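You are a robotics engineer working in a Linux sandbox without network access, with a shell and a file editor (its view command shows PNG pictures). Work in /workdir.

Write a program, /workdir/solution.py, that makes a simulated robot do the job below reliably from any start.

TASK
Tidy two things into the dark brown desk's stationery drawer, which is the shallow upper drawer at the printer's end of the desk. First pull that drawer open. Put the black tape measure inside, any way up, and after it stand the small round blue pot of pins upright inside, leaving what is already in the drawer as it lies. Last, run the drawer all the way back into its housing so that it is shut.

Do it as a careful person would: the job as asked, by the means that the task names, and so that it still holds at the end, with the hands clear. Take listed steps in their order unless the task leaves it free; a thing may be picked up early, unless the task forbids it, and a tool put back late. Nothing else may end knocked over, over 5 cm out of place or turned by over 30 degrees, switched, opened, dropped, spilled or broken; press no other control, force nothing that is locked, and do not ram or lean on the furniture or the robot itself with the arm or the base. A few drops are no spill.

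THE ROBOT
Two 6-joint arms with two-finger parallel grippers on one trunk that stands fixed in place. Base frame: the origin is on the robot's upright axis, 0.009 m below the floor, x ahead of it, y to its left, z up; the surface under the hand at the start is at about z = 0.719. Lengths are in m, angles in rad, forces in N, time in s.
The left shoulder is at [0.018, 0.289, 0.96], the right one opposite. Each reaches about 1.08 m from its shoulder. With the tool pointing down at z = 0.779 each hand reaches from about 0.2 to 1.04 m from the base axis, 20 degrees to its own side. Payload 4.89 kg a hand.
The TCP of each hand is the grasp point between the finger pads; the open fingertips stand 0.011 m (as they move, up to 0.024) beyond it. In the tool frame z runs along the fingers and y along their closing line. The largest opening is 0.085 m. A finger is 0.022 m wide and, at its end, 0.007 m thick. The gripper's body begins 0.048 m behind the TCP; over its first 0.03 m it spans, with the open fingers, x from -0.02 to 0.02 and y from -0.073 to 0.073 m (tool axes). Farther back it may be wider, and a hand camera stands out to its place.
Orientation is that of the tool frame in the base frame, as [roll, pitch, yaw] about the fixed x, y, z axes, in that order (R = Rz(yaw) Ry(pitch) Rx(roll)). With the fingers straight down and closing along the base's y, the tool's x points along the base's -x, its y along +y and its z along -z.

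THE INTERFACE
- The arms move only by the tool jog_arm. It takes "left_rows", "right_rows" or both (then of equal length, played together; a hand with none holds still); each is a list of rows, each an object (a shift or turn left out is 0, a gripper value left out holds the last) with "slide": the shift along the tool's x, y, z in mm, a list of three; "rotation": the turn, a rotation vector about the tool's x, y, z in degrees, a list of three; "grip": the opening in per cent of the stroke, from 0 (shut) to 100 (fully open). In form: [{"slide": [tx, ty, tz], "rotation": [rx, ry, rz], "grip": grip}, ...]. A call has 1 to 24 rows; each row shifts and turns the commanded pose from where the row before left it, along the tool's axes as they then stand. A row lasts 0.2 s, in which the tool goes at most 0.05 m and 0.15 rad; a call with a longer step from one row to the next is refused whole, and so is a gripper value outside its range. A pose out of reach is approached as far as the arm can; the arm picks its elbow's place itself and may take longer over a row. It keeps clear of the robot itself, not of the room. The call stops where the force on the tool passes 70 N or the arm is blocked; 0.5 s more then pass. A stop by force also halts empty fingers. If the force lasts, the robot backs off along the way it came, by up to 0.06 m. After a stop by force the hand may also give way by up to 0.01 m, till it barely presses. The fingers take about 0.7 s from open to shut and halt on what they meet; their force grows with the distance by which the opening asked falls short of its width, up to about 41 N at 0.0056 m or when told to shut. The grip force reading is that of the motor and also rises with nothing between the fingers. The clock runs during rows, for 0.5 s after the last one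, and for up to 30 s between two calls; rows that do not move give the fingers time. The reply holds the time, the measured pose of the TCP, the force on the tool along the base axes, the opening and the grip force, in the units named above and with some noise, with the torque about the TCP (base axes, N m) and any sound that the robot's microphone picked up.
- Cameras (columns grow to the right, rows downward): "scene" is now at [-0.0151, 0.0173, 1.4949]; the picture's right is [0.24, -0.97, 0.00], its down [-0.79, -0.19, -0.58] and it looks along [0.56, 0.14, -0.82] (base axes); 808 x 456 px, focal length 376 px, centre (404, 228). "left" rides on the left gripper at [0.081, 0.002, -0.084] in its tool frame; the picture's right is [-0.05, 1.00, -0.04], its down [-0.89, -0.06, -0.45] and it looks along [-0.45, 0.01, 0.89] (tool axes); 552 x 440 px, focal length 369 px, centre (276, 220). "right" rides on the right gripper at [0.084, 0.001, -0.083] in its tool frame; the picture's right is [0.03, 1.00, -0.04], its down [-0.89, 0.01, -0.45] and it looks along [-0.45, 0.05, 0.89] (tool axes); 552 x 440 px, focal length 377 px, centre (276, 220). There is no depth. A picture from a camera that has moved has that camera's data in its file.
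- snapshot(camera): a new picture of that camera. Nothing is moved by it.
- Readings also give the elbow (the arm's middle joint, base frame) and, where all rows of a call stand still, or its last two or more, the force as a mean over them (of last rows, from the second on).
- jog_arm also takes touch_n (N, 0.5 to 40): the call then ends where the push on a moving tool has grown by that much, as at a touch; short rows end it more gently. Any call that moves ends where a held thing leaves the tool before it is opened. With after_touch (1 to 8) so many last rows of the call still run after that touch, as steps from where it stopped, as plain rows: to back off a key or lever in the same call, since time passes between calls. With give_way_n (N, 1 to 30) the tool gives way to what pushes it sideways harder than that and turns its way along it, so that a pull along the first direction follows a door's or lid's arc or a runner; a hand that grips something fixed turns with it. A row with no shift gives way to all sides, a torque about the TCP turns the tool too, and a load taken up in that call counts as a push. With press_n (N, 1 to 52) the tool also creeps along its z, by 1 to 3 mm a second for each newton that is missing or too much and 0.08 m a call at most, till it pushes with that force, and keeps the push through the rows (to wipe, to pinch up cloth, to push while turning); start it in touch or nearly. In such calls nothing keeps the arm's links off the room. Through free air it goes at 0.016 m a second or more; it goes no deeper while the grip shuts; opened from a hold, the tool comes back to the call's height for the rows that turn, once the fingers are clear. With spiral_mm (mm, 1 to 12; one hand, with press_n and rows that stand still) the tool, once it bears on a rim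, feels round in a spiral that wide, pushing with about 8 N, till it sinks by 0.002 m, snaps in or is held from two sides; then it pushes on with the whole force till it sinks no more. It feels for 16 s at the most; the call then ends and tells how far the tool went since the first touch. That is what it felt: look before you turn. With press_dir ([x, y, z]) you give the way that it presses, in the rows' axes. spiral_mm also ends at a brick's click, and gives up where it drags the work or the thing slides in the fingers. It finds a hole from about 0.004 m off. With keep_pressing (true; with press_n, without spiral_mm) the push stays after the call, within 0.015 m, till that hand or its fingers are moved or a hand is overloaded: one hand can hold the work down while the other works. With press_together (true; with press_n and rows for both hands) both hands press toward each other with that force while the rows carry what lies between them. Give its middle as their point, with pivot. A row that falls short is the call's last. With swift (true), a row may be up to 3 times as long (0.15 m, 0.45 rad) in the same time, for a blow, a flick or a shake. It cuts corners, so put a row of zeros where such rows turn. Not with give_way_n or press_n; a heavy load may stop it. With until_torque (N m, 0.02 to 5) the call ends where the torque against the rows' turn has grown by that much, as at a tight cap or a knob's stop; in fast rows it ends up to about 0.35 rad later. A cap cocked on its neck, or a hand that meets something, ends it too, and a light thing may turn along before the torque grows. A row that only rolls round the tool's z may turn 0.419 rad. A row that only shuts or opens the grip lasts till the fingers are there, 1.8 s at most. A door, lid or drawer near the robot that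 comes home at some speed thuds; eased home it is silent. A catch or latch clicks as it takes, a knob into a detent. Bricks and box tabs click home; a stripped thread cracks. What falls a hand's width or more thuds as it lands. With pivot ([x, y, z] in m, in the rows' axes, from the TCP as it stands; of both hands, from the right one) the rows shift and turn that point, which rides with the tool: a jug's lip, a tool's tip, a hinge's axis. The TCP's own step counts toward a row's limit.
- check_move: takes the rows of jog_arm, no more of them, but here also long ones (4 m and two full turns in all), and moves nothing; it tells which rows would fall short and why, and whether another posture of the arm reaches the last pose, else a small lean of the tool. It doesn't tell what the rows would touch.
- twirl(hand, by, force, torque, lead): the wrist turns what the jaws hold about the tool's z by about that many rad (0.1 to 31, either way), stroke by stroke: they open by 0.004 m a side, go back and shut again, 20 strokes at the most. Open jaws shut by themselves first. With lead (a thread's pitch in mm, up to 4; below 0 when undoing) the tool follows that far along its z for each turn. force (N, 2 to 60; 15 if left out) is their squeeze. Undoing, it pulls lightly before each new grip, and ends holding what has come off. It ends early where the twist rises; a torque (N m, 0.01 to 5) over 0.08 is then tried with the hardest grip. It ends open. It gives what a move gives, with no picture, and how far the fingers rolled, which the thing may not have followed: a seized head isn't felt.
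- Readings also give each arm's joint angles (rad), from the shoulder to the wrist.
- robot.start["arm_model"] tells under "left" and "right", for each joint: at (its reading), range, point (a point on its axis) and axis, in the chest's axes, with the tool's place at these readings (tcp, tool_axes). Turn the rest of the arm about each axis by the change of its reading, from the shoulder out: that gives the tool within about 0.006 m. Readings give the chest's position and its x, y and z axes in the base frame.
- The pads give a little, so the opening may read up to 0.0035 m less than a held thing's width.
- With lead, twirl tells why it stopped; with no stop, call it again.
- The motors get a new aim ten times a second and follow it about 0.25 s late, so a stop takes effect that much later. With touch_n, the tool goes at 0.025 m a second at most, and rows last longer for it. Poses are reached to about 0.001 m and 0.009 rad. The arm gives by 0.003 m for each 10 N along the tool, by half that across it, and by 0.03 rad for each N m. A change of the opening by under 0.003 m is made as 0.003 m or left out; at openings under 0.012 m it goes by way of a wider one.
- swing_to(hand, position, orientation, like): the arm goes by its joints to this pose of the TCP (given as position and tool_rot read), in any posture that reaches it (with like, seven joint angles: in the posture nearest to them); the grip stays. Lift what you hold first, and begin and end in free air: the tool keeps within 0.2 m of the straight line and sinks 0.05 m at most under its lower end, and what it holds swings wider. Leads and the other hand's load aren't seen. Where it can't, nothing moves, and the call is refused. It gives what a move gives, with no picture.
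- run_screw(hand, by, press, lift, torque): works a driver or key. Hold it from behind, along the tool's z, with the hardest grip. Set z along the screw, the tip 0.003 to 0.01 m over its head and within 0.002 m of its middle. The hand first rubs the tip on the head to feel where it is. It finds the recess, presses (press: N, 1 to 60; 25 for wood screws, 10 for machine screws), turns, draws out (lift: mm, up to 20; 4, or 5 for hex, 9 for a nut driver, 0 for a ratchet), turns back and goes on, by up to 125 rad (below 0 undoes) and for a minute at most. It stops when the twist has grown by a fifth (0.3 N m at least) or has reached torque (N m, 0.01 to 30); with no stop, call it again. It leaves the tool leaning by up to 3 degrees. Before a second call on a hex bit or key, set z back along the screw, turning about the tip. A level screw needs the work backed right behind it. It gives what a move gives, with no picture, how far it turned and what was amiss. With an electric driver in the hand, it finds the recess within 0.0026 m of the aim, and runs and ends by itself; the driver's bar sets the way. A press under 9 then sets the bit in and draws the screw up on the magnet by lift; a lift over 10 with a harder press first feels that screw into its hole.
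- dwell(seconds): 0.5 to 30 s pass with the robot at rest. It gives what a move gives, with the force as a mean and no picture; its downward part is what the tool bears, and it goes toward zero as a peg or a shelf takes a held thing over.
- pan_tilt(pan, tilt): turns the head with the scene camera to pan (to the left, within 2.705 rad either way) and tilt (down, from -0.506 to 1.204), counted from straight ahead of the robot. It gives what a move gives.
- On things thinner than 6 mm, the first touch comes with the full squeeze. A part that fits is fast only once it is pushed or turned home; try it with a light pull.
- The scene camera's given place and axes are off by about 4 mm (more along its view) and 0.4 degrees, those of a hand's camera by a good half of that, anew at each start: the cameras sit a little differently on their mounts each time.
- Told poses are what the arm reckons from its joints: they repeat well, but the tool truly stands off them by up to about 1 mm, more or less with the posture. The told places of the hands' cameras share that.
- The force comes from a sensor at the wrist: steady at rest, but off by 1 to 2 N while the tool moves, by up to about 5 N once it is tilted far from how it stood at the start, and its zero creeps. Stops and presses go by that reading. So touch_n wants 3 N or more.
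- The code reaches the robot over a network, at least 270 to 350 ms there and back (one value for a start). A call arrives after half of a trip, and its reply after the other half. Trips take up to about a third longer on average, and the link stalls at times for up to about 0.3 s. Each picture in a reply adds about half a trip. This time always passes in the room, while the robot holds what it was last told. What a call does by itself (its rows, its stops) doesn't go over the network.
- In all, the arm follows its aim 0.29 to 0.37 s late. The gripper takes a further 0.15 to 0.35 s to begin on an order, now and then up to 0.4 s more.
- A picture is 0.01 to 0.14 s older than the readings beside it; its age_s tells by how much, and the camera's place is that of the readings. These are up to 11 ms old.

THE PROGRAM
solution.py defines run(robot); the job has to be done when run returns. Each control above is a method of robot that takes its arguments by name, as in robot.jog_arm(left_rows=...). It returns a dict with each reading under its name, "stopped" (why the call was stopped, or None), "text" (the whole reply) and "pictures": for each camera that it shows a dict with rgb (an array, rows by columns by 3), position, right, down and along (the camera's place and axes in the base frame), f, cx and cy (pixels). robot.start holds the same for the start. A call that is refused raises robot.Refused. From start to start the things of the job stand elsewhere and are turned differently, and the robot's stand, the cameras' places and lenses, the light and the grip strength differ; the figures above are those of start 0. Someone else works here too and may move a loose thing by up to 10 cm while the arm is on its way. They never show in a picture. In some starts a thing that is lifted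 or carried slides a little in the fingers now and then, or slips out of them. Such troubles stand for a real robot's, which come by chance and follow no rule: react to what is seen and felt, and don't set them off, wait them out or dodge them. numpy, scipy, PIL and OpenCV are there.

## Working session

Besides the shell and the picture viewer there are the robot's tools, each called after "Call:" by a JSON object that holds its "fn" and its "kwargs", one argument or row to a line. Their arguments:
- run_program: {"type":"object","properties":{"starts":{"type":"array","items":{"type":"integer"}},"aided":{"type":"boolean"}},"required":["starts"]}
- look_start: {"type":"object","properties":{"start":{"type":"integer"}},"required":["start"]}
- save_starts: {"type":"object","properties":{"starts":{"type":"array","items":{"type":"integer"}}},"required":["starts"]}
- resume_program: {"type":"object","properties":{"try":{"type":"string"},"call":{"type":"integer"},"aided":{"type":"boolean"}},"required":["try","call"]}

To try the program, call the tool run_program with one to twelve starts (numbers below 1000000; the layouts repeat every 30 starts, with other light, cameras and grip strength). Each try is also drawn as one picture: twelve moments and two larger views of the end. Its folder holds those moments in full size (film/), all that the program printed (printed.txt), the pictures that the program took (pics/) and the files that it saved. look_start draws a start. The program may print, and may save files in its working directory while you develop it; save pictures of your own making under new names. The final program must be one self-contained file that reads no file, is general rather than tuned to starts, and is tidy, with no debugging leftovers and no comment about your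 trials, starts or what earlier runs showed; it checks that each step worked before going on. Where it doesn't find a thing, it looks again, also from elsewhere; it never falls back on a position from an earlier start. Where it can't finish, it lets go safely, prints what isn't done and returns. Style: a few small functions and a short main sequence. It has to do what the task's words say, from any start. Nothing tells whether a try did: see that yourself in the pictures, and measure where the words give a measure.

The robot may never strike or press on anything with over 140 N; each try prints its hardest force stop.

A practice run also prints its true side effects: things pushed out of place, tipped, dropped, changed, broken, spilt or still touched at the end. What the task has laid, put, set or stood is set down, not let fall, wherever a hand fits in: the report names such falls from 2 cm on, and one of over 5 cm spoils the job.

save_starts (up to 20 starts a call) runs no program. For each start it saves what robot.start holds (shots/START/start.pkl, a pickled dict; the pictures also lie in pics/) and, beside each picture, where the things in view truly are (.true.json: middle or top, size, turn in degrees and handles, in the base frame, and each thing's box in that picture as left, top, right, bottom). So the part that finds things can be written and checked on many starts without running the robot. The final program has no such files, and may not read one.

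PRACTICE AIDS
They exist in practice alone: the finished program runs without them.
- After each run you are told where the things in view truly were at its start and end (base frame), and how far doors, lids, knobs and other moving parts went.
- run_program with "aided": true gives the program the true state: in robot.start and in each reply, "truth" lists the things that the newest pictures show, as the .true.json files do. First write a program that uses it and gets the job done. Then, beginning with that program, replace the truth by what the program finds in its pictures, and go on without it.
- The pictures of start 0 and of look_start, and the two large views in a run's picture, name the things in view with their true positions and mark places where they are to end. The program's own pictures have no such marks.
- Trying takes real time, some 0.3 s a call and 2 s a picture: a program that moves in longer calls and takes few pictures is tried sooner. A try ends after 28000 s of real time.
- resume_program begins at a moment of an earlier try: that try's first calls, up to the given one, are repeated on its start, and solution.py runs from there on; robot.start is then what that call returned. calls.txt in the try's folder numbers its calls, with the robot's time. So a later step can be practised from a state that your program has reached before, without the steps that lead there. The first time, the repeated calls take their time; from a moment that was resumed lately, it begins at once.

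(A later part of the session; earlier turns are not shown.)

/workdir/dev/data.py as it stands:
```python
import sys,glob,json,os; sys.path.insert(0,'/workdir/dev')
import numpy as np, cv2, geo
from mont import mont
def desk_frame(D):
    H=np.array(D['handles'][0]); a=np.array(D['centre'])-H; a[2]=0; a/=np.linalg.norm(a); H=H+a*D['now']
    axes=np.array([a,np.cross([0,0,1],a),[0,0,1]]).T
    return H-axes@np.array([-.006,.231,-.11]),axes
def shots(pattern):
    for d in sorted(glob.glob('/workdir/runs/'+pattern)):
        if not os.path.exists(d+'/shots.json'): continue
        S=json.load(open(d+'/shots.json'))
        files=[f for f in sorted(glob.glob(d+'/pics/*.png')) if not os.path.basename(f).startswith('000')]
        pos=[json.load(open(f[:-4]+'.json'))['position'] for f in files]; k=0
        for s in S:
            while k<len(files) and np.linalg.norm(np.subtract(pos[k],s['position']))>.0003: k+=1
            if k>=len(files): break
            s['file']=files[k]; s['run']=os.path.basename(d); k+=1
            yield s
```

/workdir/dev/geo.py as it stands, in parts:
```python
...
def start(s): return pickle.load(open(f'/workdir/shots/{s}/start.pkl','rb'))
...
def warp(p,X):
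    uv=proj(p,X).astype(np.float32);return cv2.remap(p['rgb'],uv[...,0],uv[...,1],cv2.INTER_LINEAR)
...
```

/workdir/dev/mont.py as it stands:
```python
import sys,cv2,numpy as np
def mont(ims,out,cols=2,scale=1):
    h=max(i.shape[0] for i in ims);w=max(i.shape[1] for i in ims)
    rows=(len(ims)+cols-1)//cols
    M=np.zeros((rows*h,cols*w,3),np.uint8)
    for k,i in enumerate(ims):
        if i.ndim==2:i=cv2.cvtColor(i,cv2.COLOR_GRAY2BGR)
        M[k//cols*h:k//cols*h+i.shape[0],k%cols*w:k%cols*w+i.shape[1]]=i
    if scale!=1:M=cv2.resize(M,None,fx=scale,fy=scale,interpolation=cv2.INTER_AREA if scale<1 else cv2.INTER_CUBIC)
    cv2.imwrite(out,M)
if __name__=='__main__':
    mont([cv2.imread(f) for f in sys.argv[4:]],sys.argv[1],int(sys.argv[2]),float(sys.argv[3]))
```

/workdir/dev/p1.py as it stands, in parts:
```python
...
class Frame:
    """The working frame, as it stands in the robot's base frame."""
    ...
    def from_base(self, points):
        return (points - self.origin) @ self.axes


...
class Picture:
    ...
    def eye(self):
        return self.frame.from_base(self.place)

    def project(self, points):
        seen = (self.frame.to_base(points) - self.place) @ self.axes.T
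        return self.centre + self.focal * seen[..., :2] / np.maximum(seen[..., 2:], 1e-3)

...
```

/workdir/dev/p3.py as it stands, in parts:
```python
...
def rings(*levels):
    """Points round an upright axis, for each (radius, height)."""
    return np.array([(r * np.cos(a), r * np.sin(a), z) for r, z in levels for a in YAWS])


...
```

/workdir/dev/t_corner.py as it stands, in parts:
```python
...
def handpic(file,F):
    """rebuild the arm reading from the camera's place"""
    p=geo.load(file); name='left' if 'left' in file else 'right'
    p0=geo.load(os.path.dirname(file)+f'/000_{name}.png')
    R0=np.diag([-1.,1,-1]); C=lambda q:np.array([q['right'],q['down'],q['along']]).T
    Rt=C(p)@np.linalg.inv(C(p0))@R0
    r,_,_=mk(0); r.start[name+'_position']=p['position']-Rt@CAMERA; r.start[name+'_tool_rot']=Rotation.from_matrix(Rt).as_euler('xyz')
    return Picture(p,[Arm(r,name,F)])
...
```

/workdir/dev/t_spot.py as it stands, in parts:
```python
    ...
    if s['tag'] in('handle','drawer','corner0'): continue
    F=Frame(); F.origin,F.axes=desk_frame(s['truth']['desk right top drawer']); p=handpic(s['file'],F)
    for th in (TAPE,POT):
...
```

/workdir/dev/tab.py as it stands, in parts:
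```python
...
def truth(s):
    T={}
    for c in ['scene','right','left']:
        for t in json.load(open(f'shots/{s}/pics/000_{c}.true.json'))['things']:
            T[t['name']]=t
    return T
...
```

View /workdir/start0/pics/000_scene.png

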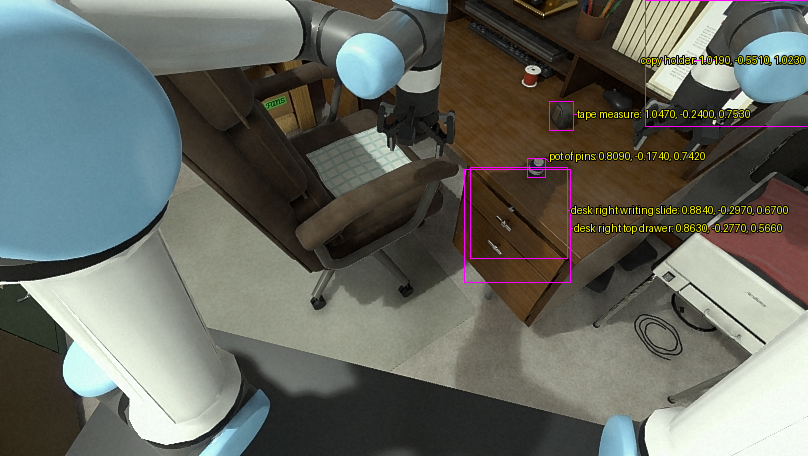

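```bash
cd /workdir && python3 - <<'E'
import sys; sys.path.insert(0,'dev')
from data import *
S=list(shots('00[89]*'))
mont([cv2.imread(s['file']) for s in S if s['tag']=='survey'][::2],'/tmp/a.png',4,0.7)
mont([cv2.imread(s['file']) for s in S if s['tag']=='tape measure'],'/tmp/b.png',4,0.7)
E
```

```text
(no output)
```

View /tmp/a.png

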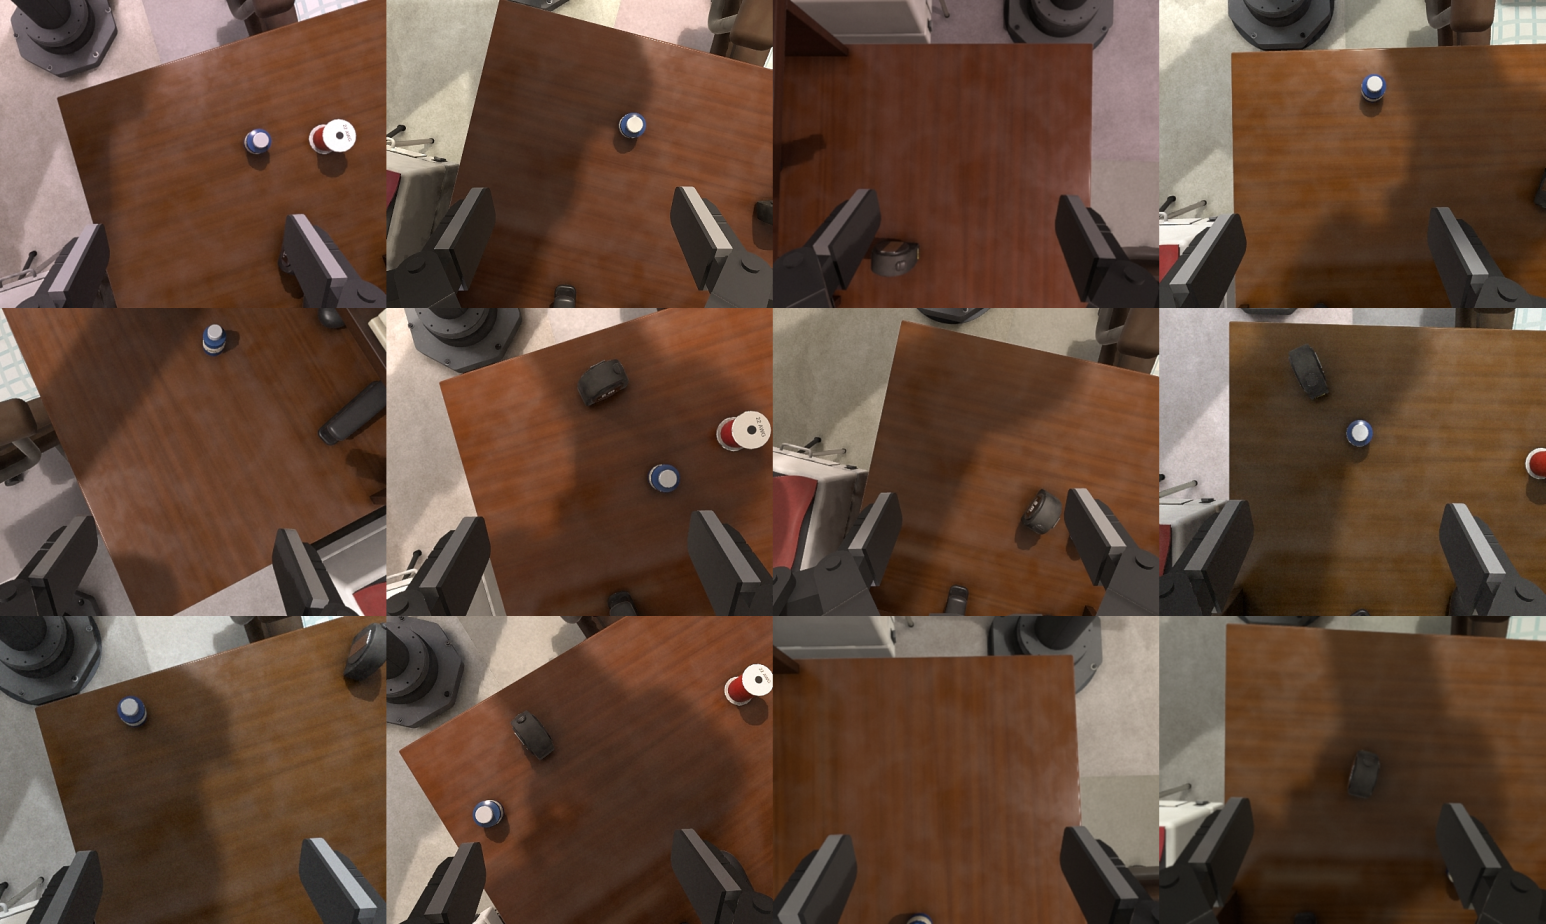

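View /tmp/b.png

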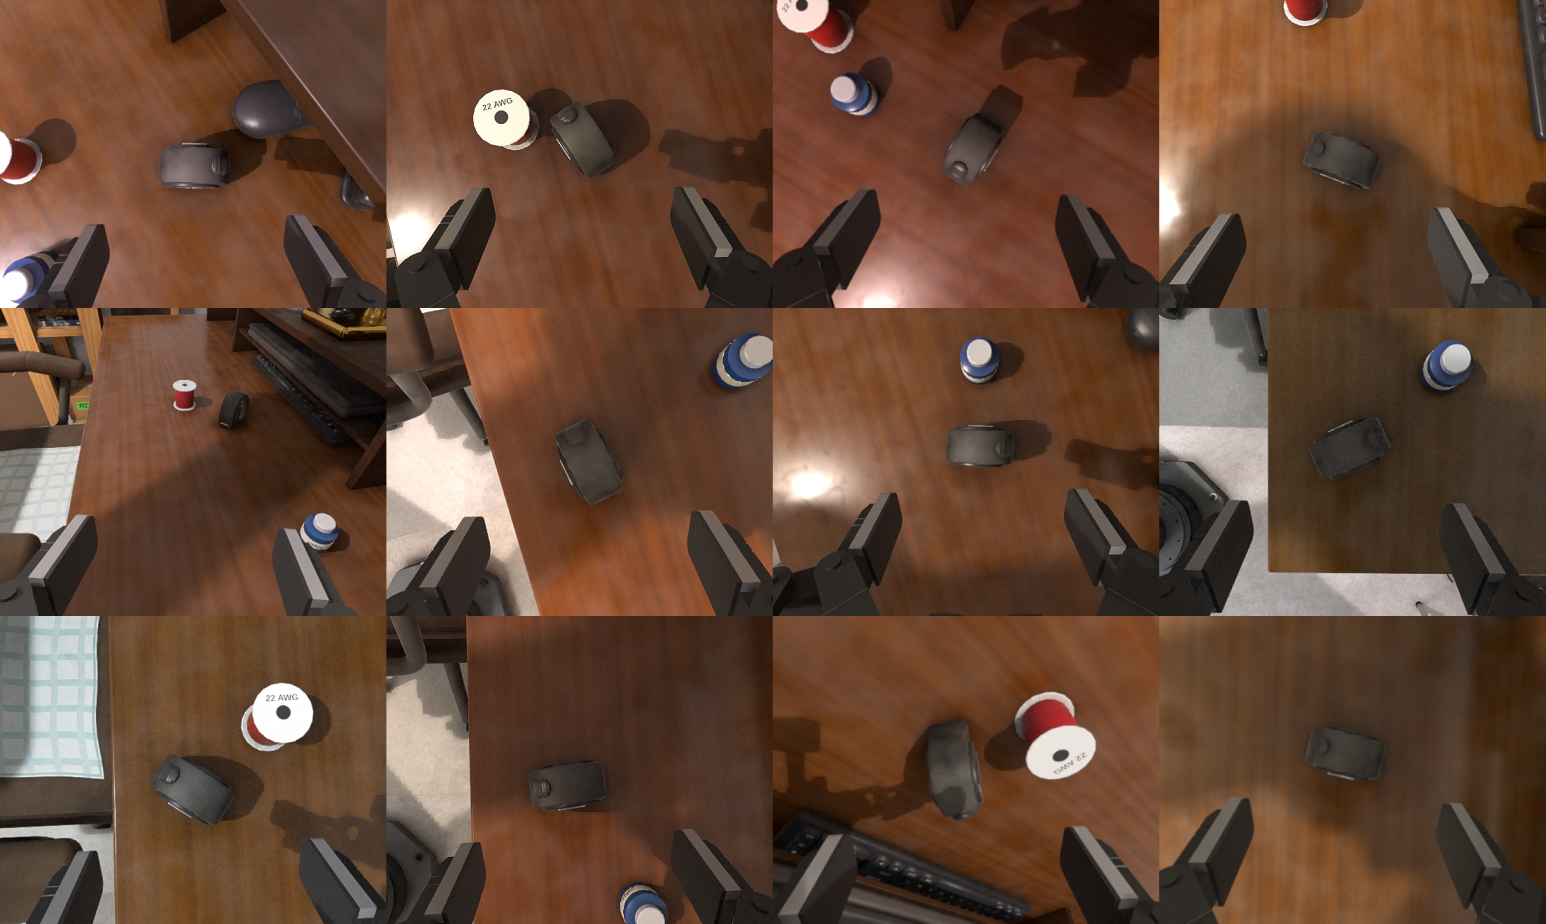

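```bash
cd /workdir && python3 - <<'E'
import sys; sys.path.insert(0,'dev')
from data import *
ims=[]
x,y=np.meshgrid(np.arange(.62,-.02,-.002),np.arange(.8,-.02,-.002),indexing='ij')
for s in list(range(0,30,2))+[33]:
    o,ax=desk_frame(geo.truth(s)['desk right top drawer'])
    X=o+np.dstack([x,y,0*x+.015])@ax.T
    P=geo.start(s)['pictures']['scene']; P={k:np.array(v) for k,v in P.items()}
    im=geo.warp(P,X)[...,::-1].astype(float); im=np.uint8(255*(im/255)**.6).copy()
    for xx in (.4,.45,.5): cv2.line(im,(0,int((.62-xx)/.002)),(410,int((.62-xx)/.002)),(0,255,0),1)
    cv2.putText(im,str(s),(5,300),0,.8,(0,255,255),2)
    ims.append(im)
mont(ims,'/tmp/a.png',4,1)
S=list(shots('008*'))
mont([cv2.imread(s['file']) for s in S if s['tag']=='drawer'],'/tmp/b.png',4,0.7)
E
```

```text
(no output)
```

View /tmp/a.png

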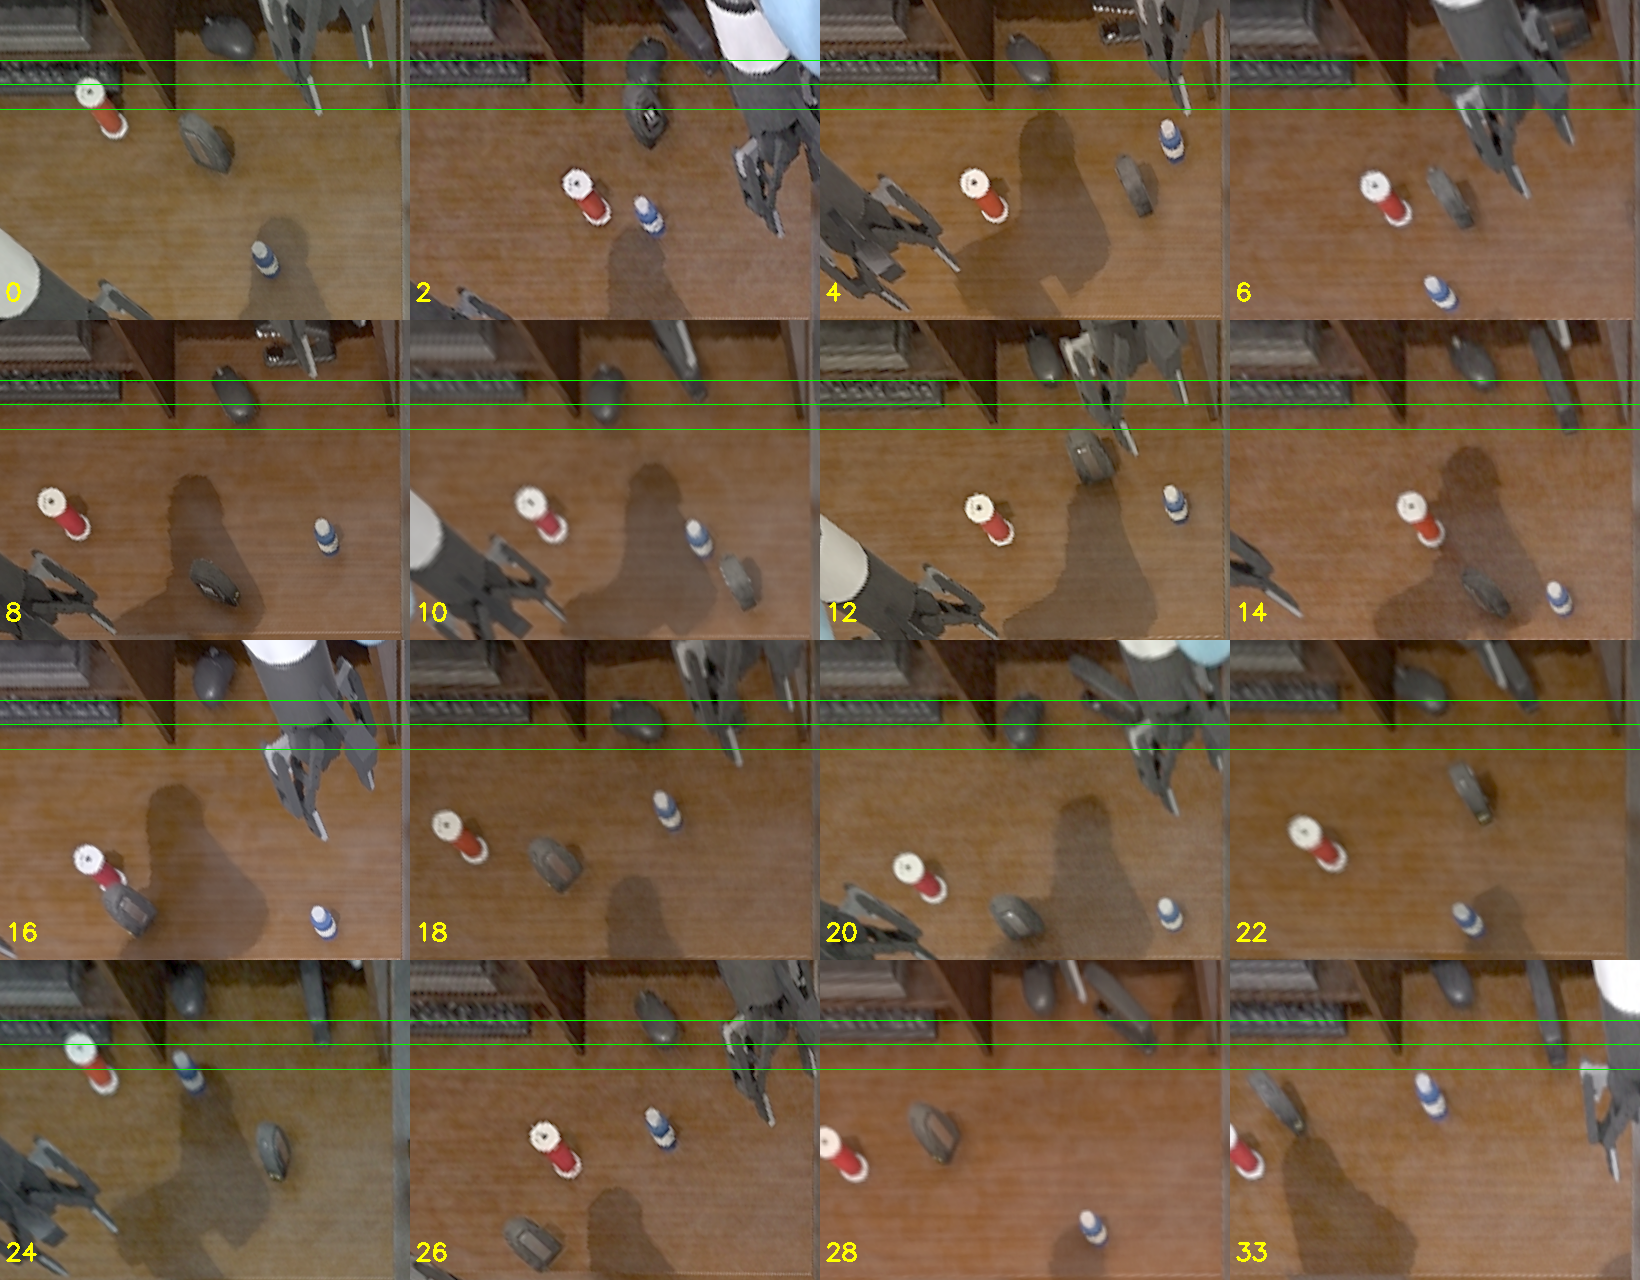

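View /tmp/b.png

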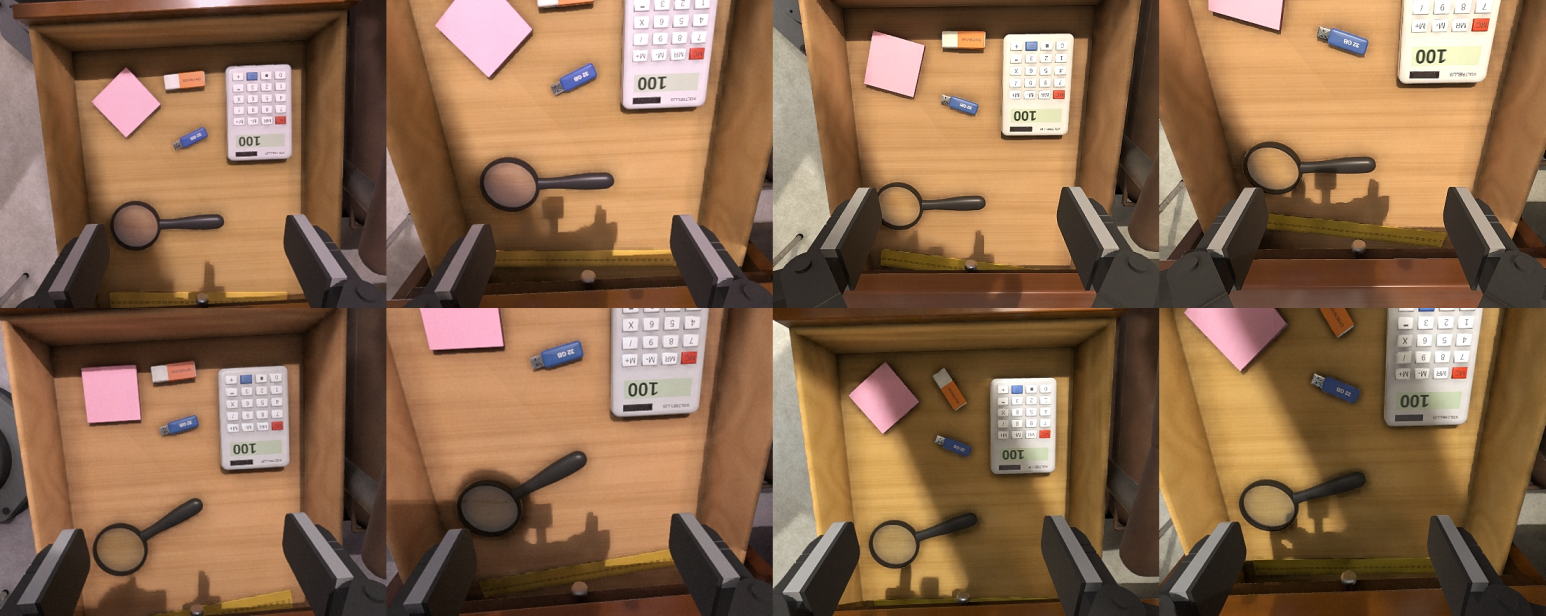

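```bash
cd /workdir && python3 - <<'E'
import sys; sys.path.insert(0,'dev')
from t_corner import *
exec(open('dev/p3.py').read())
ims=[]
for s in shots('00[89]*'):
    if s['tag'] in('handle','drawer','corner0'): continue
    F=Frame(); F.origin,F.axes=desk_frame(s['truth']['desk right top drawer']); p=handpic(s['file'],F)
    c=F.from_base(s['truth']['pot of pins']['centre']); uv=p.project(c); d=np.linalg.norm(c-p.eye); sl=np.arccos((p.eye-c)[2]/d)
    if d<.3 and 50<uv[0]<500 and 50<uv[1]<300 and sl>.3:
        z=6*d/.25; M=z*np.c_[np.eye(2),250/z-uv]; im=cv2.warpAffine(cv2.imread(s['file']),M,(500,500),flags=cv2.INTER_CUBIC)
        for r,h in ((.02,0),(.02,.006),(.02,.024),(.02,.032),(.0125,.045)):
            for q in p.project(rings((r,h))+[*c[:2],0]): cv2.circle(im,tuple((M@np.r_[q,1]).astype(int)),1,(0,255,0),-1)
        ims.append(im)
print(len(ims)); mont(ims[:8],'/tmp/a.png',4,.8)
# hutch boards
ims=[]
for s in shots('00[89]*'):
    if s['tag'] in('handle','drawer'): continue
    F=Frame(); F.origin,F.axes=desk_frame(s['truth']['desk right top drawer']); p=handpic(s['file'],F)
    for c in ([.41,.455,.05],[.41,.02,.05]):
        uv=p.project(np.array(c))
        if 80<uv[0]<470 and 60<uv[1]<270:
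            im=np.uint8(255*(cv2.imread(s['file'])/255)**.6)
            for y in (.01,.03,.445,.465):
                cv2.line(im,*[tuple(q.astype(int)) for q in p.project(np.array([[.41,y,0],[.41,y,.13]])).clip(-3000,3000)],(0,255,0),1)
            cv2.line(im,*[tuple(q.astype(int)) for q in p.project(np.array([[.44,0.2,.13],[.44,.6,.13]])).clip(-3000,3000)],(0,255,255),1)
            ims.append(im); break
print(len(ims)); mont(ims[:9],'/tmp/b.png',3,.9)
E
```

```text
12
4
```

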